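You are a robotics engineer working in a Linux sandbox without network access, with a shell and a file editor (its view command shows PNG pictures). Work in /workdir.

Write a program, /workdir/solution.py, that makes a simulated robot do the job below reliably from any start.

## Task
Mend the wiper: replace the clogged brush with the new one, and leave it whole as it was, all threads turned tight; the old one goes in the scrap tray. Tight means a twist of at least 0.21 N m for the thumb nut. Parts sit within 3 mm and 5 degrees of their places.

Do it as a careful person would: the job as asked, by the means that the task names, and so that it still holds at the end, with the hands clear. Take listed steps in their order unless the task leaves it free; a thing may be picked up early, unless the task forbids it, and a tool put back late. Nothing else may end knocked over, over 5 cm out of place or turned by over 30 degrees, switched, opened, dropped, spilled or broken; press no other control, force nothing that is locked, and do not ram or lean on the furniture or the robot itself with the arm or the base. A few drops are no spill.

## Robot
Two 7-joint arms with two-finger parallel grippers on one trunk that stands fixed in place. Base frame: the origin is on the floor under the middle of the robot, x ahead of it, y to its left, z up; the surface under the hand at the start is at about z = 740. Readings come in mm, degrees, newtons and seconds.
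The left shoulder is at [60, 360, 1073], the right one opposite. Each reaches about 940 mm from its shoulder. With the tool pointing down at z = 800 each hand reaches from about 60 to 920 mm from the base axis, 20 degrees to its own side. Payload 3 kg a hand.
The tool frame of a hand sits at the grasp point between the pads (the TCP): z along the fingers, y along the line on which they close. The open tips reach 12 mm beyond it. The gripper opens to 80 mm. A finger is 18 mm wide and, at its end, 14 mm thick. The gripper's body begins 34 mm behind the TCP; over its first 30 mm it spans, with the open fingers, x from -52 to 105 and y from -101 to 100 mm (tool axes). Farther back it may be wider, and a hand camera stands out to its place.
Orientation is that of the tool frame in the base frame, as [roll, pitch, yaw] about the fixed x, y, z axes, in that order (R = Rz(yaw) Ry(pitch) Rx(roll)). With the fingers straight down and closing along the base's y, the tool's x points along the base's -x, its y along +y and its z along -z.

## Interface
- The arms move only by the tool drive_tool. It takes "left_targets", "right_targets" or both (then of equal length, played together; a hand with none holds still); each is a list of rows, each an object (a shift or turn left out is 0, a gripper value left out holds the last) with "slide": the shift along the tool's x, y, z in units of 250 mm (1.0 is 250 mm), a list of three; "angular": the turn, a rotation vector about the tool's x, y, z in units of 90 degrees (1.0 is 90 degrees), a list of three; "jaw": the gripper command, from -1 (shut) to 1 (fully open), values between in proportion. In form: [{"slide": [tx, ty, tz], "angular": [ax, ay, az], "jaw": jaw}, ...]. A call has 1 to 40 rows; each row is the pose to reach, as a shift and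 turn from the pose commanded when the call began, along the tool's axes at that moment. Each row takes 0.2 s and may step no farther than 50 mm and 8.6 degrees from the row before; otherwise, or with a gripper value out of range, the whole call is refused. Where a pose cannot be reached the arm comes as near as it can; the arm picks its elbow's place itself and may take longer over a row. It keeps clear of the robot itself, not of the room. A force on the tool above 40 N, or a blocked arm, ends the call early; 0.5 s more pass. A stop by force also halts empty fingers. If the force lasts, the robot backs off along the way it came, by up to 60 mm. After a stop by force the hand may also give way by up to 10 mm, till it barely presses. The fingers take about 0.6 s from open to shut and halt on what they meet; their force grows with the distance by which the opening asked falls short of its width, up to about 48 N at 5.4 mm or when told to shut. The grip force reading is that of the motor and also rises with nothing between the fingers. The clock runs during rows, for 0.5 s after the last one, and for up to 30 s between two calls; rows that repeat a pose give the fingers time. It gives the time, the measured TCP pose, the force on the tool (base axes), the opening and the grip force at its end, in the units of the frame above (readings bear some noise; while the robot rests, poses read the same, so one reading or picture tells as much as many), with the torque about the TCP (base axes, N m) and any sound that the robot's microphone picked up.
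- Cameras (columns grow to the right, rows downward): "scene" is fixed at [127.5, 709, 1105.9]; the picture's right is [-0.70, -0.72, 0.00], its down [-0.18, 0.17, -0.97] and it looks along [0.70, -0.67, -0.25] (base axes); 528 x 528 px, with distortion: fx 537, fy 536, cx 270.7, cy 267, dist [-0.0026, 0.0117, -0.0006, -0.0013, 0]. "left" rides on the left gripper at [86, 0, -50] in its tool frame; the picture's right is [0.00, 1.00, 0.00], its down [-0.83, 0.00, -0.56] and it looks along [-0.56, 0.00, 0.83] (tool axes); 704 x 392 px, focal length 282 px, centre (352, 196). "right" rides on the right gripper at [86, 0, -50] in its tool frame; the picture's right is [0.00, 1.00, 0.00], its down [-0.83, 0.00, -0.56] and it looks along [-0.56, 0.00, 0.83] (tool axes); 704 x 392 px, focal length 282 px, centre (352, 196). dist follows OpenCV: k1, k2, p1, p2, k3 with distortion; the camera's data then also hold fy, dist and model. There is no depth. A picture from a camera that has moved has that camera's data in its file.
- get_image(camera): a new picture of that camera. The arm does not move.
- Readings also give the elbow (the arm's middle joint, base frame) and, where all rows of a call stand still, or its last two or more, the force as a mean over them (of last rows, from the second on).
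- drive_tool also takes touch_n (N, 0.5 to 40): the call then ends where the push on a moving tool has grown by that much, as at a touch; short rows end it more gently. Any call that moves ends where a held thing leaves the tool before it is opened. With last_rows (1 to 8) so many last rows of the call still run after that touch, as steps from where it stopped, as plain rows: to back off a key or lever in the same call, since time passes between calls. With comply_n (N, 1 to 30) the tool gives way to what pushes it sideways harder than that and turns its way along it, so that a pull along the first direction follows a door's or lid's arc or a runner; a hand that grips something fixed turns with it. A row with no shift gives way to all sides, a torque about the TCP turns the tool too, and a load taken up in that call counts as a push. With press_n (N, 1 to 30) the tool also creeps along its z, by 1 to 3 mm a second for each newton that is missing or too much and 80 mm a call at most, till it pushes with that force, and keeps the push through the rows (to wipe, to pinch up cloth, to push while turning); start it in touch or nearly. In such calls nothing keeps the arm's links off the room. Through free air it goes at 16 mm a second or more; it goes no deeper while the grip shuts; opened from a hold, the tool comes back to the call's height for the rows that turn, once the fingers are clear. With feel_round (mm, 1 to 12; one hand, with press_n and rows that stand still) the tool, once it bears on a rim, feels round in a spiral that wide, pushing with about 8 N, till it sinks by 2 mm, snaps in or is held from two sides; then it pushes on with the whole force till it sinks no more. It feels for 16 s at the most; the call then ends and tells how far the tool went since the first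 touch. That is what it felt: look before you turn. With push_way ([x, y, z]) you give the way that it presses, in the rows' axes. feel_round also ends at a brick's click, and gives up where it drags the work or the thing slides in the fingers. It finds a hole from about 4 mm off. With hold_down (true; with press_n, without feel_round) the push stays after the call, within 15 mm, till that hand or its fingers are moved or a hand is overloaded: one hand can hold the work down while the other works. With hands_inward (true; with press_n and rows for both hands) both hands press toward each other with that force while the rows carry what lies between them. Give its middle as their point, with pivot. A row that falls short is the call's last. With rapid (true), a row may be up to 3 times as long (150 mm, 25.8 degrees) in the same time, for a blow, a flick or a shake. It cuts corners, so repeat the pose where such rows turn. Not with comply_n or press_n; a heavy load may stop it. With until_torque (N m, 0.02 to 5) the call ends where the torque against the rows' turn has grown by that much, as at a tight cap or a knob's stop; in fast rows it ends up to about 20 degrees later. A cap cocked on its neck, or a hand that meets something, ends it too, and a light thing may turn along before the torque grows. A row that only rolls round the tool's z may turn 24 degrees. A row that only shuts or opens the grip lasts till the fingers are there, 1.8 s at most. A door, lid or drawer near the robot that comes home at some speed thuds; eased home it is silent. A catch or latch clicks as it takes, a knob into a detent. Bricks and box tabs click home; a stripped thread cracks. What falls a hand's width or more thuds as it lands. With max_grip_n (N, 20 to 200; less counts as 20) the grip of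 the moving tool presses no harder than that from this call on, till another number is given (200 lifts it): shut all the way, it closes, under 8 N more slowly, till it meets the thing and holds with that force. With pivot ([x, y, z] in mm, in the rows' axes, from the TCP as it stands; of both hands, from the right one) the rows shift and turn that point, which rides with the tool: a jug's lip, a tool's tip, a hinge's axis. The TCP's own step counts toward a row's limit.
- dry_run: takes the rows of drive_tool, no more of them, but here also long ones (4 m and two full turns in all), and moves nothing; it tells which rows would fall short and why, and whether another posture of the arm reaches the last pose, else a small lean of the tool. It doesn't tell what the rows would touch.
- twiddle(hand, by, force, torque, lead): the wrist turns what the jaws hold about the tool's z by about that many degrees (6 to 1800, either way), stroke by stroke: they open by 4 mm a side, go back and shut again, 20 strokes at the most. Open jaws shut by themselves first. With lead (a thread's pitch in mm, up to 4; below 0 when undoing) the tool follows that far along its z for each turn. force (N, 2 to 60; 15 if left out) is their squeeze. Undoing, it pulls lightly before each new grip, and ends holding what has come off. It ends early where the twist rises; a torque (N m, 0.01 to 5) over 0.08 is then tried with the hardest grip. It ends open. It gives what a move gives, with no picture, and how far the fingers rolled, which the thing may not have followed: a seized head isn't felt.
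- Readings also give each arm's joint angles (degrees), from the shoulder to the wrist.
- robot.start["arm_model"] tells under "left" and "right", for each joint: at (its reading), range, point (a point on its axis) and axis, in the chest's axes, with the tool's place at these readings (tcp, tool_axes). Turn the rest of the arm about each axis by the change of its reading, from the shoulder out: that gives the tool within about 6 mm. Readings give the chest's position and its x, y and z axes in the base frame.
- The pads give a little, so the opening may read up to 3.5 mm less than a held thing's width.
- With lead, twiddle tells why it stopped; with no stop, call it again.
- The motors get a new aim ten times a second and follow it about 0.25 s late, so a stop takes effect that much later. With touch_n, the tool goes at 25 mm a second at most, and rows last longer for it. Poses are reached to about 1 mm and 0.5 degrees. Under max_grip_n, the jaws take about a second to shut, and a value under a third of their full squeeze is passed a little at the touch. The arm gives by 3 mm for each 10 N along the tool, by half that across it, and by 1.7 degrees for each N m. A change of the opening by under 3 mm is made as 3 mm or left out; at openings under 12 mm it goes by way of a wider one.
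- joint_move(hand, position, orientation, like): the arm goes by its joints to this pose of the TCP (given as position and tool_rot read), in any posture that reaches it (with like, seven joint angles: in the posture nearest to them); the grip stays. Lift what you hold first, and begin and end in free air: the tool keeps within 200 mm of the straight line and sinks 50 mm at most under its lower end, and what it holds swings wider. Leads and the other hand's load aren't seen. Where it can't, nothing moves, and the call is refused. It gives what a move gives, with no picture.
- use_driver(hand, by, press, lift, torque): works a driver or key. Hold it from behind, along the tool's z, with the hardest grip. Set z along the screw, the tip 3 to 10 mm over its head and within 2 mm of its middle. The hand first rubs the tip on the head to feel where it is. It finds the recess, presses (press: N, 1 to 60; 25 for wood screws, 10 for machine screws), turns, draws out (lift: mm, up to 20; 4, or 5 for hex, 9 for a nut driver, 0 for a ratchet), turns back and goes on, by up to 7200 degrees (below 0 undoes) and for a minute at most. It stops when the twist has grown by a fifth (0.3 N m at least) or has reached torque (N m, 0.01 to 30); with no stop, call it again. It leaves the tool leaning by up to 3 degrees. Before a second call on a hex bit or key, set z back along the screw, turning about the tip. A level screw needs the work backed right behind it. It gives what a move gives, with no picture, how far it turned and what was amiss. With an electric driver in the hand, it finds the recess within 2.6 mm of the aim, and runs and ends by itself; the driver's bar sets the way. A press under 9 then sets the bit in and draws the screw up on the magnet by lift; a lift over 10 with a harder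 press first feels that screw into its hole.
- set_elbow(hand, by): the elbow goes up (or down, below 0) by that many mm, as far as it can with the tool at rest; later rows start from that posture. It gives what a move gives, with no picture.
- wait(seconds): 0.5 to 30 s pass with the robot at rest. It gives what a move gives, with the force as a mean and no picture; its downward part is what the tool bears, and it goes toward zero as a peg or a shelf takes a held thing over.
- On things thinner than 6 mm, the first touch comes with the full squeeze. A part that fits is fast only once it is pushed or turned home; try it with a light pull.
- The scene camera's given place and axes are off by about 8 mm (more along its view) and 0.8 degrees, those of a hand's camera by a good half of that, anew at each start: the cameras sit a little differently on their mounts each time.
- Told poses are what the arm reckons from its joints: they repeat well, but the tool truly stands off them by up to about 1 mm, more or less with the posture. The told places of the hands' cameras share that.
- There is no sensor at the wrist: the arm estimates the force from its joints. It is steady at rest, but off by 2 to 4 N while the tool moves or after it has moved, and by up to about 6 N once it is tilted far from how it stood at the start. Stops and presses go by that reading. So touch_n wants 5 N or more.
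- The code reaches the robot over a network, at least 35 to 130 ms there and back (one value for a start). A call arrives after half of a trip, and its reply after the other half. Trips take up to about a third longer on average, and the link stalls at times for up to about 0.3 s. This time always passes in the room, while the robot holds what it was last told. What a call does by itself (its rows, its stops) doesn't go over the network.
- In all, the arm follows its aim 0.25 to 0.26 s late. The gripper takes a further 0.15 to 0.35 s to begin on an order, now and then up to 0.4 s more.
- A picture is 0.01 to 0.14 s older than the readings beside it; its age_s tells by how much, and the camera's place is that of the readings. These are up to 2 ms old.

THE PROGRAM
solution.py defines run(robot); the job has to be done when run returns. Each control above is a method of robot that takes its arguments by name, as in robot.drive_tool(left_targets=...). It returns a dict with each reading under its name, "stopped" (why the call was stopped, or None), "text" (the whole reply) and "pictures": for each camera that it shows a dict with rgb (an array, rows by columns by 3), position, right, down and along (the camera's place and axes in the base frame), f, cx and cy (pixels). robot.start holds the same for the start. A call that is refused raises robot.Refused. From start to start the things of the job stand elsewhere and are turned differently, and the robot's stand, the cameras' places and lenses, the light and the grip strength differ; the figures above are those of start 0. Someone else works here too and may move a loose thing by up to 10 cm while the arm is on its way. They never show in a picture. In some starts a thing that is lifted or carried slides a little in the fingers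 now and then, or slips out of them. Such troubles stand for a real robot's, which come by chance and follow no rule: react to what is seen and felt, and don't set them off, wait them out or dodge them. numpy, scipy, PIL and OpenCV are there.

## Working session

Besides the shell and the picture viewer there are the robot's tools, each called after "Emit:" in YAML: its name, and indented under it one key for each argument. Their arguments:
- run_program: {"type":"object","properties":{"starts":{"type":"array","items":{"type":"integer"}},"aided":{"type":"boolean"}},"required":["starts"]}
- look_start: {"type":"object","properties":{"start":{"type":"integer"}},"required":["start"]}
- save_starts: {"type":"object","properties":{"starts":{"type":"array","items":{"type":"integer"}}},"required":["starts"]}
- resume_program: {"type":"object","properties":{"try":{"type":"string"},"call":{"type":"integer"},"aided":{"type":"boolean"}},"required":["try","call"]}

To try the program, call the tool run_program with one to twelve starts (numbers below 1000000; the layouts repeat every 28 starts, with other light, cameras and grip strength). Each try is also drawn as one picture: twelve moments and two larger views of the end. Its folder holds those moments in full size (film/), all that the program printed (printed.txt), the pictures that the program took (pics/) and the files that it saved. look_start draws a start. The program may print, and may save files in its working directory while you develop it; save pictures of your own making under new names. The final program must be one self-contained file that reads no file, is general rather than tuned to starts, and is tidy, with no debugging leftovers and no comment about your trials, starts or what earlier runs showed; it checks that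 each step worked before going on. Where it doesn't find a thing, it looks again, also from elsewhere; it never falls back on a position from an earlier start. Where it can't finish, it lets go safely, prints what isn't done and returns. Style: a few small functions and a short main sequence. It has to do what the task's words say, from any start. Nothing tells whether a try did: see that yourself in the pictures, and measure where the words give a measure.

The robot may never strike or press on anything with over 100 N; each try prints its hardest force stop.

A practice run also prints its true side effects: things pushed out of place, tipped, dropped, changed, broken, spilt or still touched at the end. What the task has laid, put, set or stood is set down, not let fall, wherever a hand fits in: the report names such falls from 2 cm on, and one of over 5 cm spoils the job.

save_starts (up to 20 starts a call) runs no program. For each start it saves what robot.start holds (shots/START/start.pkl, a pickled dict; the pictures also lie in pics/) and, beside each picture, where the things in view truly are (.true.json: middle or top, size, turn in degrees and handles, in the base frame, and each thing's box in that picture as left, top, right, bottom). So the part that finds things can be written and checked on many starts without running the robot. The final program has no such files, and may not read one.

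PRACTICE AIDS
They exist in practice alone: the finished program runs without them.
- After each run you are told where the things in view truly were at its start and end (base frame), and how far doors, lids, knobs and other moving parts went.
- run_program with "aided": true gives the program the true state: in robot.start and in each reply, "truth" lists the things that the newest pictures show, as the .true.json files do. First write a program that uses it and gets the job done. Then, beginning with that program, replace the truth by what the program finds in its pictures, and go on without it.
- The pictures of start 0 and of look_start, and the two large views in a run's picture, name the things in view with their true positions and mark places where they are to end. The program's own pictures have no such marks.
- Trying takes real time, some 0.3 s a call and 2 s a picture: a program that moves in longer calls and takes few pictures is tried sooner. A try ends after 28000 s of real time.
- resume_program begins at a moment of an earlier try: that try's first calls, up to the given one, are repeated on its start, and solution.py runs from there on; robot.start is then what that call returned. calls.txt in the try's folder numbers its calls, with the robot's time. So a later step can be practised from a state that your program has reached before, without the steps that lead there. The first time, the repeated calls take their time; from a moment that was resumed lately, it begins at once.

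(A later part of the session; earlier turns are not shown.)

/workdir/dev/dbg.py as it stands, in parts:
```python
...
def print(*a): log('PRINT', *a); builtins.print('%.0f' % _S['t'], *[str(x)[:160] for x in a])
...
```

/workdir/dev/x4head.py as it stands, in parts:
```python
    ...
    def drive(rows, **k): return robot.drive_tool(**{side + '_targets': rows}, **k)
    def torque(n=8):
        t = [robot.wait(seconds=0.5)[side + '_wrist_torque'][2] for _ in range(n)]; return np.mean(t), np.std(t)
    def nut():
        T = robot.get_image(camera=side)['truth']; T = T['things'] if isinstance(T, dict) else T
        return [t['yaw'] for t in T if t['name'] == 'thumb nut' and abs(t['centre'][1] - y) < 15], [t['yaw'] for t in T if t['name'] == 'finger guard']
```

```bash
cd /workdir && cat dev/job.py
```

```text
# ---------------------------------------------------------------- the job

GAP = 8  # between an open finger and the part
NUT_REST, THREAD = 114.1, 1.25  # a free nut's height on its stud, and the thread's pitch
STROKE, STROKE_RISE = 110, 0.38  # one turn of the wrist, and how far it takes a nut
LEANS = [pose(pitch=pitch, roll=roll) for pitch in (-35, 0, 35) for roll in (-35, 0, 35) if pitch or roll]


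@dataclass(eq=False)
class Thing:
    """Something to be found: mark is a point on it that has its colour, turn how far it may be turned either way."""
    name: str
    solids: list
    colour: tuple
    mark: tuple
    turn: float
    place: np.ndarray = None


@dataclass(eq=False, kw_only=True)
class Part(Thing):
    """A part of the wiper. Its seat, and its height while it is on the studs, count from the wiper's foot.

    grasp and width tell how it is held, other_holds how else it can be, and tilts at which pitches it can lie.
    """
    grasp: np.ndarray
    width: float
    seat: float
    tray: Thing
    spot: tuple
    stud: float = 0
    other_holds: tuple = ()
    tilts: tuple = (0,)
    height: float = None

    def laid(self):
        return self.tray.place @ pose(*self.spot, FLOOR)


def brush(name, colour, tray):
    ends = [(pose(0, y, 13.5, yaw=90) @ DOWN, 24) for y in (48, -48)]
    return Part(name, BRUSH, colour, (-28, 0, 11), 180, grasp=pose(-29.5, 0, 15.3, 180, 20) @ DOWN, width=49.5,
                seat=70, tray=tray, spot=(0, 0), other_holds=ends, tilts=(0, 90))


def sleeve(stud, tray, spot):
    return Part("spacer sleeve", SLEEVE, BLACK, (8, 0, 16), 0, grasp=up(16) @ DOWN, width=23.2,
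                seat=82.1, tray=tray, spot=spot, stud=stud, tilts=(0, 90))


def guard(tray, spot):
    return Part("finger guard", GUARD, YELLOW, (10, 0, 4.5), 180, grasp=pose(-31.5, 0, 21, 90, 12) @ DOWN, width=4.5,
                seat=102.2, tray=tray, spot=spot)


def nut(stud, tray, spot):
    return Part("thumb nut", NUT, YELLOW, (9.5, 0, 14), 0, grasp=up(14.5) @ DOWN, width=27,
                seat=106.8, tray=tray, spot=spot, stud=stud, tilts=(0, 45, 90, 180))


def swung(grasp, yaw, pitch):
    """A grasp turned about the middle of the pads."""
    return grasp @ pose(z=6, yaw=yaw, pitch=pitch) @ up(-6)


class Job:
    def __init__(self, robot):
        self.hands = [Hand(robot, "left"), Hand(robot, "right")]
        self.hand, self.turning, self.bench = self.hands[0], None, TABLE
        self.trays = tray, scrap, spares = (Thing("parts tray", PARTS_TRAY, GREY, (0, 0, FLOOR), 30),
                                            Thing("scrap tray", SCRAP_TRAY, RED, (0, 0, FLOOR), 90),
                                            Thing("spares tray", SPARES_TRAY, BLUE, (-45, 70, FLOOR), 90))
        self.old, self.new = brush("clogged brush", BROWN, scrap), brush("new brush", BLACK, spares)
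        self.sleeves = [sleeve(STUD, tray, (45, -45)), sleeve(-STUD, tray, (15, -80))]
        self.guard = guard(tray, (2, 62))
        self.nuts = [nut(STUD, tray, (-15, -45)), nut(-STUD, tray, (-45, -80))]
        self.parts = [self.new, self.old, *self.sleeves, self.guard, *self.nuts]
        for part in self.parts[1:]:
            part.height = part.seat
        self.wiper = Thing("wiper", self.stack(), GREY, (-45, 60, 14), 30)

    # ---- finding things

    def stack(self, without=None):
        """The solids of the wiper with the parts that are on it."""
        return BODY + [solid._replace(drawn=solid.drawn and part is not self.turning)
                       for part in self.parts if part.height and part is not without
                       for solid in moved(part.solids, (0, part.stud, part.height))]

    def on_stud(self, part, height):
        return self.wiper.place @ pose(0, part.stud, height)

    def obstacles(self, without):
        """The solids and places of all that stands on the bench, but for one part."""
        loose = [part for part in self.parts if not part.height and part is not without]
        return [(self.stack(), self.wiper.place)] + [(thing.solids, thing.place) for thing in (*self.trays, *loose)]

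    def play(self, part, place):
        """How far a part at this place would float over, or sink into, what is under it."""
        point, tops = middle(part.solids, place)[:3, 3], [self.bench]
        for solids, frame in self.obstacles(part):
            tops += [frame[2, 3] + solid.middle[2] + solid.half[2] for solid in solids
                     if (abs(carry(inv(frame), point)[0] - solid.middle) < solid.half)[:2].all()]
        lowest = (place - resting(part.solids, place))[2, 3]
        return abs(lowest - np.array(tops)).min()

    def onto(self, thing, view):
        """The view, less what the held part and the wiper hide of a thing."""
        held = [(self.hand.load.solids, view.tool @ self.hand.grip)] if self.hand.load else []
        return view.behind(*held, *([] if thing is self.wiper else [(self.stack(thing), self.wiper.place)]))

    def survey(self):
        """Finds the wiper, the trays and the new brush, from above both halves of the bench."""
        found = {thing: [] for thing in (self.wiper, self.new, *self.trays)}
        for yaw in (0, 25, -25):
            for hand in self.hands:
                half = np.array([750, 190 * hand.sign, TABLE])
                view = hand.look_from(vantage(half, 450, yaw * hand.sign))
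                view.camera = view.tool @ pad_mount(view)
                for thing, places in found.items():
                    places += search(view.behind(), thing, half + [0, 0, FLOOR * (thing is self.new)], 330)
            missing = [thing.name for thing, places in found.items() if not self.adopt(thing, places, 0.5)]
            if not missing:
                return
        raise Mishap("not found: " + ", ".join(missing))

    def adopt(self, thing, found, least):
        """Takes the best of the places found for a thing, other than its twin's, if that one is good enough."""
        twins = [middle(part.solids, part.place) for part in self.parts
                 if part.solids is thing.solids and part is not thing and not part.height]
        found = [pair for pair in found if all(apart(middle(thing.solids, pair[0]), twin) > 15 for twin in twins)]
        place, score = max(found, key=lambda pair: pair[1], default=(None, 0))
        if score > least:
            thing.place = up(self.bench - place[2, 3]) @ place if thing in self.trays else place
        return score > least

    def calibrate(self, hand):
        """Measures how a camera sits on its hand, from the pads and from the wiper seen from several sides."""
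        looks = pose(-70, 0, 220), pose(z=170, yaw=60), pose(z=170, yaw=-60), pose(-60, 0, 170, pitch=-30), up(170)
        self.use(hand)
        for _ in range(3):
            views = [hand.look_from(self.wiper.place @ look @ DOWN) for look in looks]
            hand.mount = np.median([pad_mount(view) for view in views], axis=0)
            views[0].camera = views[0].tool @ hand.mount
            self.track(self.wiper, views[0])
            hand.mount, score = refine_mount([v.behind() for v in views], hand.mount, self.stack(), self.wiper.place)
            if score > 0.45:
                self.track(self.wiper, hand.look())
                self.bench = self.wiper.place[2, 3]
                return
        raise Mishap(f"the {hand.side} camera's pictures of the wiper do not agree")

    def sight(self, thing, view):
        """Measures the place of a free-standing thing anew; tells whether the view shows it."""
        self.wiper.solids, view = self.stack(), self.onto(thing, view)
        sure, least = (0.55, 0.36) if thing is self.wiper else (0.65, 0.55)
        found = [settle([view], thing.solids, thing.place, pose(*thing.place[:3, 3]), [5, 5, 0, 3, 0, 0], STANDING)]
        if thing.place[2, 2] < 0.9:
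            return self.adopt(thing, found, 0.45)
        if self.adopt(thing, found, sure):
            return True
        return self.adopt(thing, found + search(view, thing, thing.place[:3, 3], 130), least)

    def track(self, thing, view):
        """Tells whether a thing is where it was. If it is not, it is found, from elsewhere if need be."""
        before = thing.place
        if self.sight(thing, view):
            return apart(before, thing.place) < 8 and abs(heading(thing.place @ inv(before))) < 6
        past_load = pose(y=-170 if self.hand.load else 0)
        for yaw in (0, 50, -50):
            if self.sight(thing, self.hand.look_from(vantage(before[:3, 3], 330, yaw) @ past_load)):
                return False
        raise Mishap(f"the {thing.name} is not to be seen")

    def gauge(self, part, view, about, spread=4):
        """Measures how high a part stands on its stud; tells whether it is there."""
        start, slack = self.on_stud(part, about), [0.3, 0.3, 5, 0.3, 0.5, 0.5]
        place, score = settle([self.onto(part, view)], part.solids, start, start, [0, 0, spread, 0, 0, 0], slack)
        if score > 0.45:
            part.place, part.height = place, (inv(self.wiper.place) @ place)[2, 3]
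        return score > 0.45

    def recover(self, part):
        """Finds a part that got away: on its stud, or else lying or leaning on the bench or on the wiper."""
        below = np.r_[(self.wiper if part.place is None else part).place[:2, 3], self.bench]
        view, part.height = self.hand.look_from(self.wiper.place @ pose(-40, part.stud, 190) @ DOWN), None
        self.sight(self.wiper, view)
        if self.gauge(part, view, (part.seat + TIP) / 2, (TIP - part.seat) / 2 + 1):
            return
        for distance, radius in ((280, 150), (450, 330)):
            found = self.scan(part, below, distance, radius)
            for _ in range(2):
                if self.adopt(part, found, 0.35):
                    point = middle(part.solids, part.place)
                    if self.adopt(part, self.scan(part, point[:3, 3], 240, 40), 0.42):
                        return
                    found = [(place, score) for place, score in found if apart(place, point) > 30]
        part.place = pose(*below)
        raise Mishap(f"the {part.name} is not to be seen")

    def scan(self, part, point, distance, radius):
        """Looks at a point from three sides; gives places, with scores, at which the part may lie or lean there."""
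        views = [self.onto(part, self.hand.look_from(vantage(point, distance, yaw))) for yaw in (0, 60, -60)]
        levels = [np.r_[point[:2], self.bench + height] for height in (FLOOR, part.seat)]
        found = []
        for lie in [pose(pitch=tilt) for tilt in part.tilts] + ([] if part.stud else LEANS):
            rough = [(score, place, view) for view in views for level in levels
                     for place, score in guesses(view, part, level, radius, resting(part.solids, lie))]
            found += [locate(views, part, *guess[1:]) for guess in sorted(rough, key=lambda guess: -guess[0])[:8]]
        if found and part.stud:
            core = carry(max(found, key=lambda pair: pair[1])[0], part.solids[0].middle)[0]
            found += [locate(views, part, pose(*core, yaw, tilt) @ pose(*-part.solids[0].middle), views[0])
                      for yaw in range(0, 360, 30) for tilt in part.tilts]
        return [(place, score - min(self.play(part, place), 6) / 50) for place, score in found]

    def check_grip(self, view):
        """Measures how the held part sits in the fingers; tells whether it shows there."""
        hand, ranges, slack = self.hand, [12, 0, 16, 0, 12, 0], [5, 0.3, 5, 0.5, 5, 0.5]
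        place, score = settle([view.behind()], hand.load.solids, view.tool @ hand.grip, view.tool, ranges, slack)
        if score > 0.4:
            hand.grip, hand.load.place = inv(view.tool) @ place, place
        return score > 0.4

    # ---- choosing how to take and to lay

    def clashes(self, part, tool, width, gap):
        """How many points of the hand, open by a gap each side, meet something as it comes straight down and shuts."""
        held = part is self.hand.load
        wide, shut = carry(tool, gripper(width + 2 * gap)), carry(up(0 if held else -1.2) @ tool, gripper(width))
        points, sky = np.vstack([wide, shut]), tool[:3, 3] + [0, 0, 1e5]
        if not self.hand.reaches(tool) or points[:, 2].min() < self.bench:
            return np.inf
        things = [([solid._replace(half=solid.half + [gap / 3, gap / 3, 0.2]) for solid in solids], place)
                  for solids, place in self.obstacles(part)]
        count = hidden(things, sky, points[points[:, 2] < self.bench + TIP + 30]).sum()
        return count if held else count + hidden([(part.solids, part.place)], sky, wide).sum()

    def roomiest(self, part, hand_for, choices, costs):
        """Of all mixes of the choices, the cheapest for which the hand has room, or else one that just lacks it."""
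        cramped = {}
        for option in sorted(itertools.product(*choices), key=lambda option: np.abs(option) @ costs):
            count = self.clashes(part, *hand_for(*option))
            if not count:
                return option
            if count < 40:
                cramped[option] = np.abs(option) @ costs + 5 * count
        if not cramped:
            raise Mishap(f"there is no room for the hand at the {part.name}")
        return min(cramped, key=cramped.get)

    def choose_grasp(self, part):
        """The grasp of a loose part that has room and is most like the usual one, with the width and gap there."""
        def hand_for(hold, spin, flip, pitch, lift, less):
            grasp, width = holds[hold]
            return up(lift) @ part.place @ pose(yaw=spin) @ swung(grasp, flip, pitch), width, GAP - less

        holds = [(part.grasp, part.width), *part.other_holds]
        spins, flips = (range(-180, 180, 15), [0]) if part.stud else ([0], [0, 180])
        choices = range(len(holds)), spins, flips, range(-45, 315, 5), (0, 1, 2, 4, 7), (0, 4)
        option = self.roomiest(part, hand_for, choices, [30, 0.02, 0.1, 1, 3, 3])
        tool, width, gap = hand_for(*option)
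        part.place = part.place @ pose(yaw=option[1])
        return inv(part.place) @ tool, width, gap

    def choose_drop_off(self, part):
        """The tool frame that has room and brings the held part down in its tray most nearly upright."""
        def hand_for(turn, pitch, height):
            lie = resting(part.solids, pose(yaw=turn) @ inv(grip) @ pose(pitch=pitch) @ grip)
            return part.laid() @ up(height) @ lie @ inv(grip), self.hand.span, GAP

        grip, choices = self.hand.grip, ((0, 180, 90, -90), range(-180, 180, 3), (1.5, 4, 8))
        return hand_for(*self.roomiest(part, hand_for, choices, [0.1, 1, 1]))[0]

    # ---- handling parts

    def use(self, hand):
        self.hand = hand
        self.hands[hand is self.hands[0]].park()

    def approach(self, part):
        """Brings the open hand above a part, which it measures anew; gives the grasp and the width to expect."""
        for _ in range(4):
            grasp, width, gap = (part.grasp, part.width, GAP) if part.height else self.choose_grasp(part)
            place = self.on_stud(part, TIP + 15) if part.height else up(70) @ part.place
            view = self.hand.look_from(place @ grasp, width + 2 * gap)
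            if self.track(self.wiper if part.height else part, view):
                if part.height and not self.gauge(part, view, part.height):
                    break
                return grasp, width
        raise Mishap(f"the {part.name} is not where it seemed to be")

    def take(self, part, goal):
        """Grips a part and lifts it clear, with the hand that best reaches both it and the goal."""
        places = goal, self.on_stud(part, part.height) if part.height else pose(*part.place[:3, 3])
        hand = min(self.hands, key=lambda hand: max(hand.stretch(place @ part.grasp) for place in places))
        self.use(hand)
        grasp, width = self.approach(part)
        if part.height and part in self.nuts:
            self.unscrew(part)
        tool = part.place @ grasp
        hand.go(up(max(0, hand.tool[2, 3] - tool[2, 3] - 10)) @ tool)
        if hand.ease(tool):
            hand.go(up(1.5) @ hand.tool)
        if apart(hand.tool, tool) > 8:
            raise Mishap(f"the fingers do not get to the {part.name}")
        hand.set_jaw(0)
        if abs(hand.width - width) > 2.5:
            raise Mishap(f"the fingers missed the {part.name}")
        on_wiper, tool = apart(part.place, self.wiper.place @ up(TIP)) < 90, hand.tool
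        hand.load, hand.grip, hand.span, part.height = part, inv(grasp), width, None
        if hand.ease(up(max(20, on_wiper * (self.bench + TIP + 8 - part.place[2, 3]))) @ tool, 14):
            hand.ease(tool)
            hand.set_jaw(width + 2 * GAP)
            raise Mishap(f"the {part.name} does not come off")

    def lay(self, part):
        """Sets the held part down in its tray."""
        hand, tray = self.hand, part.tray
        for _ in range(3):
            view = hand.look_from(up(130) @ self.choose_drop_off(part))
            self.check_grip(view)
            if self.track(tray, view):
                break
        tool = self.choose_drop_off(part)
        hand.go(up(55) @ tool)
        if hand.ease(tool, 8) and apart(hand.tool, tool) > 8:
            hand.ease(tool, 12)
        hand.set_jaw(hand.span + 2 * GAP)
        upright = part.place[2, 2] > 0.9
        part.place = pose(*part.place[:2, 3], self.bench + FLOOR, heading(part.place))
        hand.go(up(70) @ hand.tool)
        if not (upright and self.sight(part, hand.look())):
            raise Mishap(f"the {part.name} does not stand as it should")
        if (abs(inv(tray.place) @ part.place)[:2, 3] > tray.solids[0].half[:2] - 10).any():
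            raise Mishap(f"the {part.name} is not in the {tray.name}")

    def hover(self, part):
        """Holds the part just above the studs, in line with them as nearly as the arm can."""
        hand, aside = self.hand, pose(x=0 if part.stud else -40)
        for _ in range(3):
            view = hand.look_from(self.on_stud(part, TIP + 22) @ part.grasp @ aside)
            self.check_grip(view)
            if self.track(self.wiper, view):
                break
        for _ in range(5):
            hand.go(self.on_stud(part, TIP + 4) @ inv(hand.grip), step=20)
            view = hand.look()
            if not self.check_grip(view):
                raise Mishap(f"the {part.name} does not sit well in the fingers")
            if part.stud:
                self.sight(self.wiper, view)
            if norm((inv(self.on_stud(part, TIP)) @ part.place)[:2, 3]) < 0.35:
                return

    def put_on(self, part, rest):
        """Slides the held part down the studs to the height rest, trying a little to each side where it catches."""
        hand = self.hand
        if norm((hand.grip @ part.grasp)[:3, :3] - np.eye(3)) > 0.3:
            raise Mishap(f"the {part.name} has to be set down and gripped anew")
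        self.hover(part)
        for x, y in ((0, 0), (-0.7, 0), (0.7, 0), (0, 0.7), (0, -0.7), (-1.5, 0), (1.5, 0), (0, 1.5), (0, -1.5)):
            hand.go(up(rest - 1 - (inv(self.wiper.place) @ part.place)[2, 3]) @ hand.tool, step=3, touch_n=10)
            self.check_grip(hand.look())
            height = (inv(self.wiper.place) @ part.place)[2, 3]
            if height < rest + 2:
                break
            hand.go(self.on_stud(part, height + 2) @ pose(x, y) @ inv(hand.grip))
        else:
            raise Mishap(f"the {part.name} does not go down the stud")
        hand.set_jaw(part.width + 2 * GAP)
        part.height = rest

    # ---- turning nuts

    def centre(self, nut, yaw=-25):
        """Puts the open fingers round a nut. Yaws from -25 to 85 keep them clear of the guard's tab."""
        self.turning = nut
        self.hand.go(self.on_stud(nut, nut.height) @ pose(yaw=yaw * np.sign(nut.stud)) @ nut.grasp, step=15)

    def check_nut(self, nut):
        view = self.hand.look()
        if not (self.track(self.wiper, view) and self.gauge(nut, view, nut.height)):
            self.approach(nut)

    def spin(self, nut, strokes):
        """Turns a nut by strokes of the wrist; below 0 undoes it."""
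        rolls, wide = -np.sign(nut.stud) * np.linspace(0, STROKE, 6), nut.width + 10
        out, back = (0, wide) if strokes * rolls[-1] > 0 else (wide, 0)
        rows = [row(pose(yaw=roll), out) for roll in rolls] + [row(pose(yaw=roll), back) for roll in rolls[::-1]]
        self.centre(nut)
        self.hand.drive(rows * abs(strokes) + [row(np.eye(4), wide)])
        self.check_nut(nut)

    def unscrew(self, nut):
        """Undoes a nut till it rises no more. One at the thread's very start is turned in first, lest it jam."""
        if nut.height > NUT_REST - 0.8:
            self.spin(nut, 1)
        for _ in range(14):
            before = nut.height
            self.spin(nut, -3)
            if before > NUT_REST - 0.8 and nut.height - before < 0.6:
                return

    def screw(self, nut):
        """Runs a nut down and tightens it, till it has twice withstood a twist well above what counts as tight."""
        for _ in range(14):
            strokes = int((nut.height - nut.seat - 0.5) / STROKE_RISE)
            if strokes > 0:
                self.spin(nut, min(strokes, 3))
            if strokes < 3:
                break
        firm = 0
        for torque in [0.35] * 12 + [0.3] * 6:
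            self.centre(nut, 30 + 45 * np.sign(nut.stud))
            stopped = self.hand.call("twiddle", hand=self.hand.side, by=60, force=60, torque=torque, lead=THREAD)
            self.check_nut(nut)
            firm += "torque asked for" in stopped and nut.height < nut.seat + 1
            if firm == 2:
                return
        raise Mishap("the thumb nut does not get tight")

    # ---- the steps

    def remove(self, part):
        self.take(part, part.laid())
        self.lay(part)

    def install(self, part):
        rest = NUT_REST if part in self.nuts else part.seat
        if not part.height or part.height > rest + 1.5:
            self.take(part, self.on_stud(part, rest))
            self.put_on(part, rest)
        self.approach(part)
        if part.height > rest + 1.5:
            raise Mishap(f"the {part.name} is not down on its seat")
        if part in self.nuts:
            self.screw(part)

    def persist(self, step, part):
        """Does a step; after a mishap it finds the part and starts the step over."""
        for attempt in range(12):
            try:
                if attempt:
                    self.let_go()
                    self.recover(part)
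                return step(part)
            except Mishap as mishap:
                print(f"Trouble: {mishap}.")
        raise Mishap("it failed again and again")

    def let_go(self):
        """Empties the hand: what it holds goes in its tray or, failing that, is lowered onto what is under it."""
        hand = self.hand
        try:
            if hand.load:
                self.lay(hand.load)
        finally:
            if hand.load:
                hand.ease(up(self.bench - hand.tool[2, 3]) @ hand.tool, 8)
            if hand.width < 75:
                hand.set_jaw(hand.width + 10)

    def plan(self):
        """The steps of the job in their order, each with its name."""
        on, off = (self.new, *self.sleeves, self.guard, *self.nuts), (*self.nuts, self.guard, *self.sleeves, self.old)
        return [("find the things", self.survey),
                *[(f"check the {hand.side} camera", partial(self.calibrate, hand)) for hand in self.hands[::-1]],
                *[(f"take off the {part.name}", partial(self.persist, self.remove, part)) for part in off],
                *[(f"put on the {part.name}", partial(self.persist, self.install, part)) for part in on]]

    def withdraw(self):
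        """Empties the working hand and takes it clear."""
        for step in (self.let_go, self.hand.park):
            try:
                step()
            except Mishap as mishap:
                print(f"Trouble while taking the hand clear: {mishap}.")


def run(robot):
    job = Job(robot)
    steps = job.plan()
    try:
        for done, (_, step) in enumerate(steps):
            step()
        print("The wiper is mended.")
    except Mishap as mishap:
        print(f"Stopped: {mishap}. Not done: " + "; ".join(name for name, _ in steps[done:]) + ".")
    finally:
        job.withdraw()
```

Emit:
run_program:
  starts: [82,4021,4306,4591]

```text
start 82: the simulator could not run this start; take another

start 4021: the simulator could not run this start; take another

start 4306: the program ran to its end; ended at 988 s after 520 calls; force stops 0; side effects: none; picture: runs/035_start4306/film.png
truly, at the start (base frame, mm): orange flap bar middle [766.0, 100.0, 794.0], turned -90.0 degrees; spacer bar middle [745.0, 100.0, 804.0], turned -90.0 degrees; brush middle [849.0, 405.0, 750.0], turned -69.0 degrees; spacer sleeve middle [745.0, 136.0, 832.0], turned -90.0 degrees; spacer sleeve middle [745.0, 64.0, 832.0], turned -90.0 degrees; finger guard middle [742.0, 100.0, 855.0], turned -90.0 degrees; thumb nut middle [745.0, 136.0, 855.0], turned -90.0 degrees; thumb nut middle [745.0, 64.0, 855.0], turned -90.0 degrees; clogged brush middle [729.0, 100.0, 816.0], turned -90.0 degrees; scrap top [795.0, -200.0, 744.0], turned -90.0 degrees; parts tray middle [650.0, 370.0, 746.0], turned -90.0 degrees; wiper block middle [745.0, 100.0, 802.0], turned -90.0 degrees; scrap tray middle [795.0, -200.0, 755.0], turned -90.0 degrees; spares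 tray middle [850.0, 406.0, 747.0], turned -72.0 degrees
truly, at the end (base frame, mm): orange flap bar middle [764.0, 100.0, 794.0], turned -90.0 degrees; spacer bar middle [742.0, 100.0, 804.0], turned -90.0 degrees; brush middle [727.0, 99.0, 816.0], turned -90.0 degrees; spacer sleeve middle [743.0, 136.0, 832.0], turned -92.0 degrees; spacer sleeve middle [743.0, 64.0, 832.0], turned -85.0 degrees; finger guard middle [740.0, 100.0, 855.0], turned -90.0 degrees; thumb nut middle [743.0, 136.0, 855.0], turned -2.0 degrees; thumb nut middle [743.0, 64.0, 855.0], turned 41.0 degrees; clogged brush middle [794.0, -200.0, 750.0], turned -90.0 degrees; scrap top [795.0, -200.0, 744.0], turned -90.0 degrees; parts tray middle [650.0, 370.0, 746.0], turned -90.0 degrees; spares tray middle [850.0, 406.0, 747.0], turned -72.0 degrees; scrap tray middle [795.0, -200.0, 755.0], turned -90.0 degrees
The wiper is mended.

start 4591: the program ran to its end; ended at 1066 s after 544 calls; force stops 0; side effects: none; picture: runs/035_start4591/film.png
truly, at the start (base frame, mm): orange flap bar middle [766.0, 0.0, 794.0], turned -90.0 degrees; spacer bar middle [745.0, 0.0, 804.0], turned -90.0 degrees; brush middle [843.0, 272.0, 750.0], turned -84.0 degrees; spacer sleeve middle [745.0, 36.0, 832.0], turned -90.0 degrees; spacer sleeve middle [745.0, -36.0, 832.0], turned -90.0 degrees; finger guard middle [742.0, 0.0, 855.0], turned -90.0 degrees; thumb nut middle [745.0, 36.0, 855.0], turned -90.0 degrees; thumb nut middle [745.0, -36.0, 855.0], turned -90.0 degrees; clogged brush middle [729.0, 0.0, 816.0], turned -90.0 degrees; scrap top [795.0, -300.0, 744.0], turned -90.0 degrees; parts tray middle [650.0, 270.0, 746.0], turned -90.0 degrees;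 scrap tray middle [795.0, -300.0, 755.0], turned -90.0 degrees; spares tray middle [845.0, 273.0, 747.0], turned -87.0 degrees; wiper block middle [745.0, 0.0, 802.0], turned -90.0 degrees
truly, at the end (base frame, mm): orange flap bar middle [766.0, 0.0, 794.0], turned -90.0 degrees; spacer bar middle [745.0, -1.0, 804.0], turned -90.0 degrees; brush middle [729.0, -1.0, 816.0], turned -90.0 degrees; spacer sleeve middle [744.0, 36.0, 832.0], turned -89.0 degrees; spacer sleeve middle [745.0, -36.0, 832.0], turned -91.0 degrees; finger guard middle [742.0, -1.0, 855.0], turned -90.0 degrees; thumb nut middle [744.0, 36.0, 855.0], turned 26.0 degrees; thumb nut middle [744.0, -36.0, 855.0], turned -90.0 degrees; clogged brush middle [797.0, -300.0, 750.0], turned -91.0 degrees; scrap top [795.0, -300.0, 744.0], turned -90.0 degrees; parts tray middle [650.0, 270.0, 746.0], turned -90.0 degrees; scrap tray middle [795.0, -300.0, 755.0], turned -90.0 degrees; spares tray middle [845.0, 273.0, 747.0], turned -87.0 degrees
Trouble: the fingers missed the thumb nut.
The wiper is mended.
```

View /workdir/runs/035_start4306/film.png

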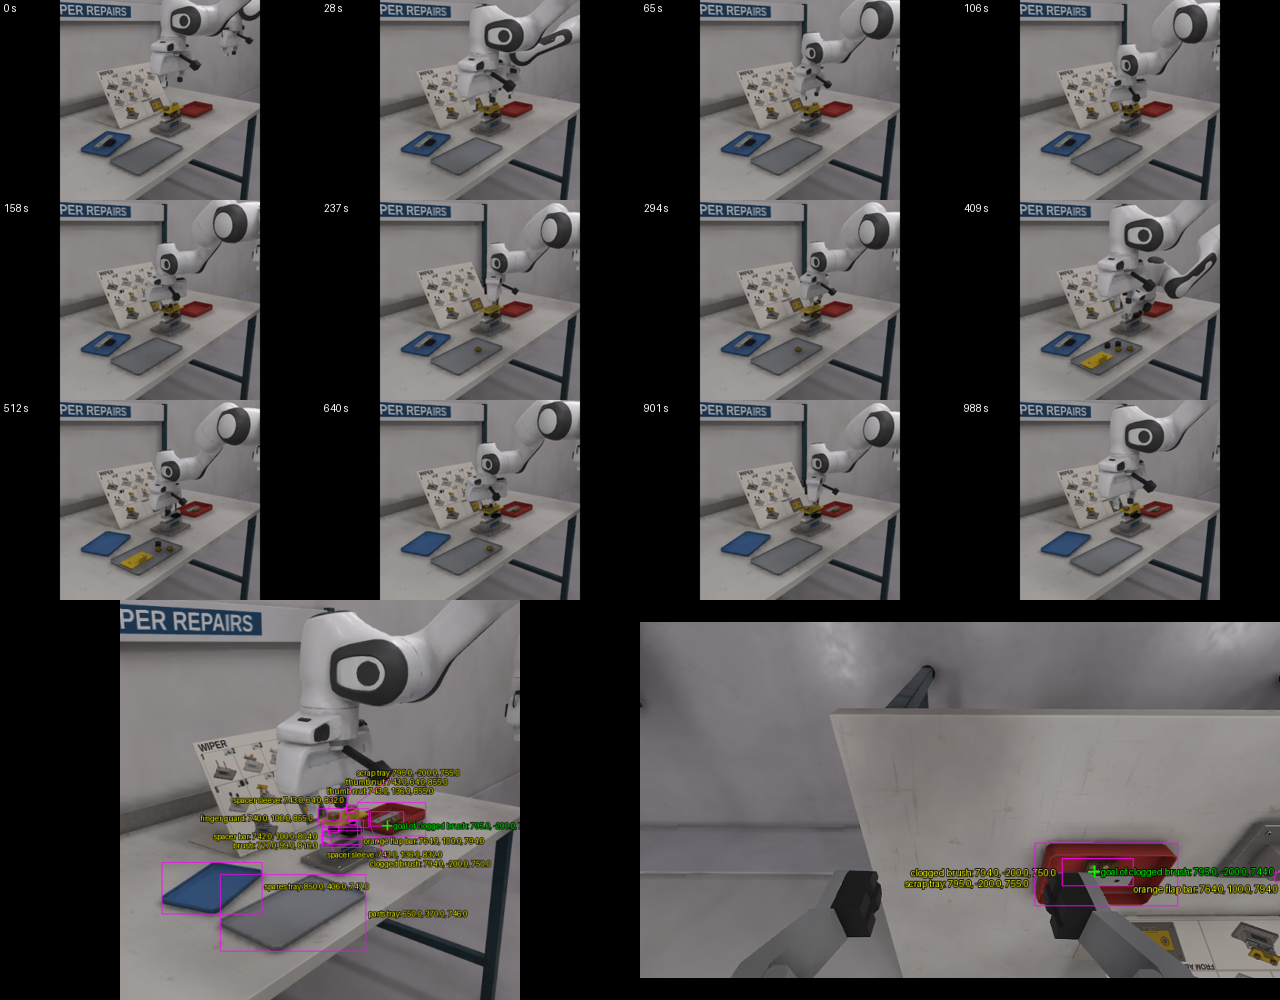

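View /workdir/runs/035_start4591/film.png

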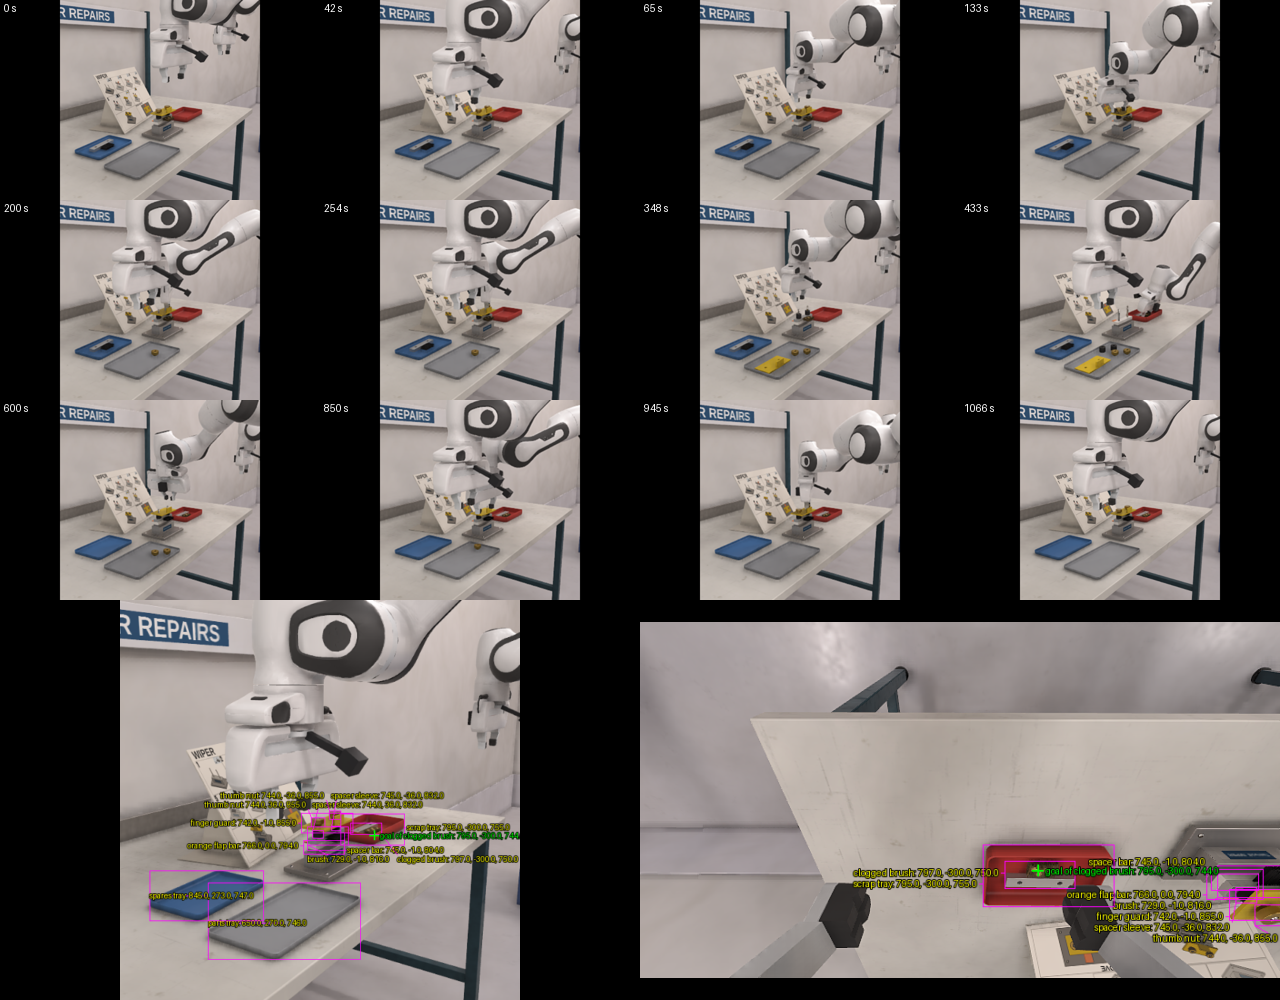

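```bash
cd /workdir && ls runs/035_start4306 && grep -n twiddle runs/035_start4306/calls.txt | cut -c1-300; grep -n twiddle runs/035_start4591/calls.txt | cut -c1-300; cat dev/x4head.py; cat dev/arm.py
```

```text
calls.txt
film
film.png
pics
printed.txt
solution.py
410:410 716.0 s twiddle
414:414 725.9 s twiddle
418:418 735.8 s twiddle
422:422 745.8 s twiddle
426:426 755.9 s twiddle
430:430 773.4 s twiddle
434:434 789.1 s twiddle
491:491 909.9 s twiddle
495:495 919.8 s twiddle
499:499 930.0 s twiddle
503:503 940.0 s twiddle
507:507 949.9 s twiddle
511:511 966.5 s twiddle
515:515 982.3 s twiddle
409:409 723.8 s twiddle
413:413 733.7 s twiddle
417:417 743.6 s twiddle
421:421 753.5 s twiddle
425:425 763.5 s twiddle
429:429 781.7 s twiddle
433:433 797.5 s twiddle
523:523 1007.6 s twiddle
527:527 1017.5 s twiddle
531:531 1027.4 s twiddle
535:535 1044.5 s twiddle
539:539 1060.0 s twiddle
import numpy as np
def run(robot):
    s = robot.start; side = min(('left', 'right'), key=lambda h: s[h + '_position'][2]); y = s[side + '_position'][1]
    def drive(rows, **k): return robot.drive_tool(**{side + '_targets': rows}, **k)
    def torque(n=8):
        t = [robot.wait(seconds=0.5)[side + '_wrist_torque'][2] for _ in range(n)]; return np.mean(t), np.std(t)
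    def nut():
        T = robot.get_image(camera=side)['truth']; T = T['things'] if isinstance(T, dict) else T
        return [t['yaw'] for t in T if t['name'] == 'thumb nut' and abs(t['centre'][1] - y) < 15], [t['yaw'] for t in T if t['name'] == 'finger guard']


# ---------------------------------------------------------------- moving

TABLE, TRAVEL = 740, 915  # the bench's rough height, and a height of the tool that clears all that is on it
DOWN = pose(pitch=180)


class Mishap(Exception):
    """A step did not work."""


def row(step, jaw=None):
    turn = Rotation.from_matrix(step[:3, :3]).as_rotvec(degrees=True)
    result = {"slide": (step[:3, 3] / 250).tolist(), "angular": (turn / 90).tolist()}
    return result if jaw is None else {**result, "jaw": min(jaw / 40 - 1, 1)}


def told_camera(picture):
    frame = pose(*picture["position"])
    frame[:3, :3] = Rotation.from_matrix(np.transpose([picture[n] for n in ("right", "down", "along")])).as_matrix()
    return frame


def vantage(point, distance, yaw):
    """The tool frame from which the camera looks down on a point."""
    return pose(*point, yaw) @ pose(86 - 0.5 * distance, 0, 0.87 * distance - 50) @ DOWN


class Hand:
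    """One arm with its gripper and camera; load is the part that it holds, and grip that part's place in the tool."""

    def __init__(self, robot, side):
        self.robot, self.side, self.sign = robot, side, 1 if side == "left" else -1
        self.load = self.grip = self.span = None
        self.read(robot.start)
        self.mount = inv(self.tool) @ told_camera(robot.start["pictures"][side])
        self.told_mounts = [self.mount]

    def read(self, reply):
        roll, pitch, yaw = reply[self.side + "_tool_rot"]
        self.tool = pose(*reply[self.side + "_position"], yaw, pitch, roll)
        self.width, stopped = reply[self.side + "_grip_width"], reply["stopped"] or ""
        if self.load:
            self.load.place = self.tool @ self.grip
            if self.width < self.span / 2 or "left the tool" in stopped:
                name, self.load = self.load.name, None
                raise Mishap(f"the {name} slipped out of the fingers")
        return stopped

    def call(self, control, **arguments):
        try:
            return self.read(getattr(self.robot, control)(**arguments))
        except self.robot.Refused as refusal:
            raise Mishap(f"the {self.side} arm refused a move ({refusal})")

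    def drive(self, rows, **options):
        """Plays rows and tells whether a touch that was asked for ended them; any other stop is a mishap."""
        stopped = self.call("drive_tool", **{self.side + "_targets": rows}, **options)
        if stopped and not options:
            raise Mishap(f"the {self.side} arm was stopped ({stopped})")
        return bool(stopped)

    def wind(self, frame):
        """The frame's heading, within the range that the wrist turns through."""
        return (heading(frame) + 180 + 60 * self.sign) % 360 - 180 - 60 * self.sign

    def go(self, target, jaw=None, step=45, **options):
        """Moves in a straight line, more slowly with a load; tells whether a touch ended the move."""
        step = min(step, 25) if self.load else step
        start, first, last = self.tool, self.wind(self.tool), self.wind(target)
        leans = [(pose(yaw=-yaw) @ frame)[:3, :3] for yaw, frame in ((first, start), (last, target))]
        lean = Rotation.from_matrix(leans[1] @ leans[0].T).as_rotvec()
        count = int(max(apart(start, target) / step, (abs(last - first) + np.degrees(norm(lean))) / 8)) + 1
        path = []
        for share in np.linspace(0, 1, count + 1):
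            path.append(pose(*(start + share * (target - start))[:3, 3], first + share * (last - first)))
            path[-1][:3, :3] = path[-1][:3, :3] @ Rotation.from_rotvec(share * lean).as_matrix() @ leans[0]
        return any(self.drive([row(inv(path[begin]) @ frame, jaw) for frame in path[begin + 1:begin + 21]], **options)
                   for begin in range(0, count, 20))

    def ease(self, target, force=10):
        """Moves slowly; tells whether something was in the way."""
        return self.go(target, step=10, touch_n=force)

    def fly(self, target, jaw=None):
        """Moves to target by way of a height that clears all that stands on the bench."""
        if self.tool[2, 3] < TRAVEL - 10:
            self.go(up(TRAVEL - self.tool[2, 3]) @ self.tool)
        if target[2, 3] < TRAVEL - 10:
            self.go(up(TRAVEL - target[2, 3]) @ target, jaw)
        self.go(target, jaw)

    def park(self):
        rest = pose(520, 440 * self.sign, 1000) @ DOWN
        if apart(self.tool, rest) > 20:
            self.fly(rest)

    def set_jaw(self, width):
        self.load = None
        self.drive([row(np.eye(4), width)] * 2)

    def stretch(self, frame):
        """How far the arm has to reach for a tool frame; beyond 719 it falls short."""
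        wrist = carry(frame, np.array([[0, 0, -207]]))[0] - [60, 360 * self.sign, 1073]
        along = wrist @ frame[:3, 2]
        return np.hypot(norm(wrist - along * frame[:3, 2]) - 88, along)

    def reaches(self, frame):
        """Whether a tool frame is within reach, with the wrist neither wound nor bent too far."""
        away = complex(frame[0, 3] - 60, frame[1, 3] - 360 * self.sign)
        outward = (complex(*frame[:2, 2]) * abs(away) / away).real
        wound = (self.wind(frame) - np.angle(away, deg=True)) * self.sign
        return frame[2, 2] < -0.55 and outward > -0.4 and -205 < wound < 119 and self.stretch(frame) < 712

    def look(self):
        """A picture taken at rest. The camera's told place also gives the steadiest reading of the tool."""
        self.call("wait", seconds=0.5)
        picture = self.robot.get_image(camera=self.side)["pictures"][self.side]
        self.told_mounts.append(inv(self.tool) @ told_camera(picture))
        self.tool = told_camera(picture) @ inv(np.mean(self.told_mounts, axis=0))
        return View(picture, self.tool, self.mount, self.width)

    def look_from(self, frame, jaw=80):
        """A picture from a tool frame, or from as near to it as the arm reaches."""
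        for _ in range(100):
            if self.stretch(frame) > 700:
                frame = pose(*([60, 360 * self.sign] - frame[:2, 3]) / 200) @ frame
        self.fly(frame, None if self.load else jaw)
        return self.look()
```

```bash
cd /workdir && sed -n '60,110p' runs/035_start4306/calls.txt | tr '\n' ';'; echo; sed -n '428,442p' runs/035_start4306/calls.txt | tr '\n' ';'; echo;  sed -n '510,521p' runs/035_start4306/calls.txt | tr '\n' ';'; ls runs | tail -8; cat runs/034*/solution.py | tail -20
```

```text
60 118.4 s drive_tool;61 119.5 s wait;62 119.5 s get_image;63 120.5 s drive_tool;64 131.9 s drive_tool;65 133.0 s wait;66 133.1 s get_image;67 134.1 s drive_tool;68 145.2 s drive_tool;69 146.3 s wait;70 146.4 s get_image;71 147.3 s drive_tool;72 158.3 s drive_tool;73 159.4 s wait;74 159.5 s get_image;75 160.4 s drive_tool;76 171.4 s drive_tool;77 172.5 s wait;78 172.6 s get_image;79 174.1 s drive_tool;80 174.9 s drive_tool;81 176.1 s drive_tool;82 177.5 s drive_tool;83 178.6 s drive_tool;84 181.0 s drive_tool;85 181.9 s drive_tool;86 183.0 s wait;87 183.1 s get_image;88 184.7 s drive_tool;89 187.4 s drive_tool;90 188.8 s drive_tool;91 189.8 s drive_tool;92 190.9 s wait;93 190.9 s get_image;94 192.0 s drive_tool;95 194.0 s drive_tool;96 194.8 s drive_tool;97 195.8 s wait;98 195.9 s get_image;99 197.5 s drive_tool;100 209.4 s drive_tool;101 210.5 s wait;102 210.6 s get_image;103 211.6 s drive_tool;104 223.1 s drive_tool;105 224.2 s wait;106 224.3 s get_image;107 225.2 s drive_tool;108 237.0 s drive_tool;109 238.1 s wait;110 238.2 s get_image;
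428 757.1 s get_image;429 759.4 s drive_tool;430 773.4 s twiddle;431 774.5 s wait;432 774.5 s get_image;433 776.0 s drive_tool;434 789.1 s twiddle;435 790.2 s wait;436 790.2 s get_image;437 794.0 s drive_tool;438 796.6 s drive_tool;439 797.7 s drive_tool;440 798.8 s wait;441 798.9 s get_image;442 799.7 s drive_tool;
510 953.5 s drive_tool;511 966.5 s twiddle;512 967.6 s wait;513 967.6 s get_image;514 968.8 s drive_tool;515 982.3 s twiddle;516 983.4 s wait;517 983.4 s get_image;518 984.8 s drive_tool;519 985.8 s drive_tool;520 988.4 s drive_tool;030_start38
030_start872
031_start2827
032_start2827
033_start2827
034_start2827
035_start4306
035_start4591
import numpy as np
def run(robot):
    s = robot.start; side = min(('left', 'right'), key=lambda h: s[h + '_position'][2]); y = s[side + '_position'][1]
    def drive(rows, **k): return robot.drive_tool(**{side + '_targets': rows}, **k)
    def torque(n=8):
        t = [robot.wait(seconds=0.5)[side + '_wrist_torque'][2] for _ in range(n)]; return np.mean(t), np.std(t)
    def nut():
        T = robot.get_image(camera=side)['truth']; T = T['things'] if isinstance(T, dict) else T
        return [t['yaw'] for t in T if t['name'] == 'thumb nut' and abs(t['centre'][1] - y) < 15], [t['yaw'] for t in T if t['name'] == 'finger guard']
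    zero, sd = torque(4); print('zero', zero, nut(), s[side + '_tool_rot'])
    for stroke in range(4):
        drive([{'jaw': -1}] * 2, max_grip_n=200); out = []
        for i in range(16):
            r = drive([{'angular': [0, 0, a / 90]} for a in (2.5, 5)]); t = r[side + '_wrist_torque'][2]; n = nut()
            out.append('%d:%.2f/%.2f' % (n[0][0], t - zero, torque(1)[0] - zero))
        print(' '.join(out), 'guard', n[1], 'w', r[side + '_grip_width'], 'grip', r[side + '_gripper_force'])
        drive([{'jaw': 0}] * 2); drive([{'angular': [0, 0, -a / 90]} for a in range(8, 81, 8)])
```

```bash
cd /workdir && sed -n '25,60p' runs/035_start4306/calls.txt | tr '\n' ';'; echo
cat dev/x4head.py > solution.py; cat >> solution.py <<'EOF'
    print('start', s[side + '_position'], s[side + '_tool_rot'], s[side + '_grip_width'], nut())
    zero, sd = torque(6); print('zero open', round(zero, 3), round(sd, 3))
    drive([{'jaw': -1}] * 2, max_grip_n=200)
    z2, sd = torque(4); print('zero shut', round(z2, 3), nut())
    out = []
    for i in range(30):
        r = drive([{'angular': [0, 0, -a / 90]} for a in (1.5, 3)]); t = r[side + '_wrist_torque'][2]; n = nut()
        out.append('%d:%.2f/%.2f' % (n[0][0], t - zero, torque(1)[0] - zero))
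    print(' '.join(out), 'guard', n[1], 'w', r[side + '_grip_width'], 'grip', r[side + '_gripper_force'])
    drive([{'jaw': 0}] * 2); print('open', round(torque(4)[0] - zero, 3))
EOF
```

```text
25 41.6 s drive_tool;26 44.8 s drive_tool;27 45.8 s wait;28 45.9 s get_image;29 48.1 s drive_tool;30 49.2 s wait;31 49.2 s get_image;32 53.8 s drive_tool;33 54.9 s wait;34 55.0 s get_image;35 58.0 s drive_tool;36 59.0 s wait;37 59.1 s get_image;38 60.5 s drive_tool;39 61.6 s wait;40 61.7 s get_image;41 64.9 s wait;42 65.0 s get_image;43 66.4 s drive_tool;44 67.2 s drive_tool;45 68.3 s wait;46 68.4 s get_image;47 70.1 s drive_tool;48 80.7 s drive_tool;49 81.8 s wait;50 81.8 s get_image;51 82.8 s drive_tool;52 93.6 s drive_tool;53 94.7 s wait;54 94.8 s get_image;55 95.7 s drive_tool;56 105.9 s drive_tool;57 107.0 s wait;58 107.0 s get_image;59 108.0 s drive_tool;60 118.4 s drive_tool;
```

Emit:
resume_program:
  try: "035_start4306"
  call: 47
  aided: true

```text
start 4306: the program ran to its end; ended at 152 s after 108 calls; force stops 0; side effects: none; picture: runs/036_start4306/film.png
truly, at the start (base frame, mm): orange flap bar middle [766.0, 100.0, 794.0], turned -90.0 degrees; spacer bar middle [745.0, 100.0, 804.0], turned -90.0 degrees; brush middle [849.0, 405.0, 750.0], turned -69.0 degrees; spacer sleeve middle [745.0, 136.0, 832.0], turned -90.0 degrees; spacer sleeve middle [745.0, 64.0, 832.0], turned -90.0 degrees; finger guard middle [742.0, 100.0, 855.0], turned -90.0 degrees; thumb nut middle [745.0, 136.0, 855.0], turned -90.0 degrees; thumb nut middle [745.0, 64.0, 855.0], turned -90.0 degrees; clogged brush middle [729.0, 100.0, 816.0], turned -90.0 degrees; scrap top [795.0, -200.0, 744.0], turned -90.0 degrees; parts tray middle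 [650.0, 370.0, 746.0], turned -90.0 degrees; wiper block middle [745.0, 100.0, 802.0], turned -90.0 degrees; scrap tray middle [795.0, -200.0, 755.0], turned -90.0 degrees; spares tray middle [850.0, 406.0, 747.0], turned -72.0 degrees
truly, at the end (base frame, mm): orange flap bar middle [766.0, 100.0, 794.0], turned -90.0 degrees; spacer bar middle [745.0, 100.0, 804.0], turned -90.0 degrees; brush middle [849.0, 405.0, 750.0], turned -69.0 degrees; spacer sleeve middle [745.0, 136.0, 832.0], turned -90.0 degrees; spacer sleeve middle [745.0, 64.0, 832.0], turned -90.0 degrees; finger guard middle [742.0, 100.0, 855.0], turned -90.0 degrees; thumb nut middle [745.0, 136.0, 855.0], turned -2.0 degrees; thumb nut middle [745.0, 64.0, 855.0], turned -90.0 degrees; clogged brush middle [729.0, 100.0, 816.0], turned -90.0 degrees; scrap top [795.0, -200.0, 744.0], turned -90.0 degrees; wiper block middle [745.0, 100.0, 802.0], turned -90.0 degrees; parts tray middle [650.0, 370.0, 746.0], turned -90.0 degrees; leaflet middle [1030.0, 51.0, 873.0], turned -89.0 degrees; spares tray middle [850.0, 406.0, 747.0], turned -72.0 degrees; scrap tray middle [795.0, -200.0, 755.0], turned -90.0 degrees
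start [745.0, 134.9, 862.1] [-179.8, -0.3, 154.6] 42.9 ([-90.0], [-90.0])
zero open 0.067 0.005
zero shut 0.05 ([-90.0], [-90.0])
-87:-0.11/-0.09 -84:-0.11/-0.09 -81:-0.09/-0.01 -78:-0.04/0.00 -76:-0.09/-0.09 -73:-0.02/0.02 -70:-0.13/-0.13 -67:-0.04/0.01 -64:-0.07/-0.06 -61:0.00/0.01 -58:0.05/0.02 -55:-0.03/-0.03 -52:0.03/0.07 -50:-0.05/-0.01 -47:0.01/0.02 -44:0.06/0.09 -41:0.11/0.10 -38:0.09/0.08 -35:0.10/0.12 -32:0.02/0.05 -29:-0.01/-0.03 -26:-0.14/-0.14 -23:0.00/-0.01 -20:-0.11/-0.09 -17:0.00/0.01 -14:-0.04/-0.02 -11:-0.03/-0.01 -8:-0.09/-0.07 -5:0.04/0.03 -2:-0.09/-0.07 guard [-90.0] w 27.1 grip 41.7
open -0.037
```

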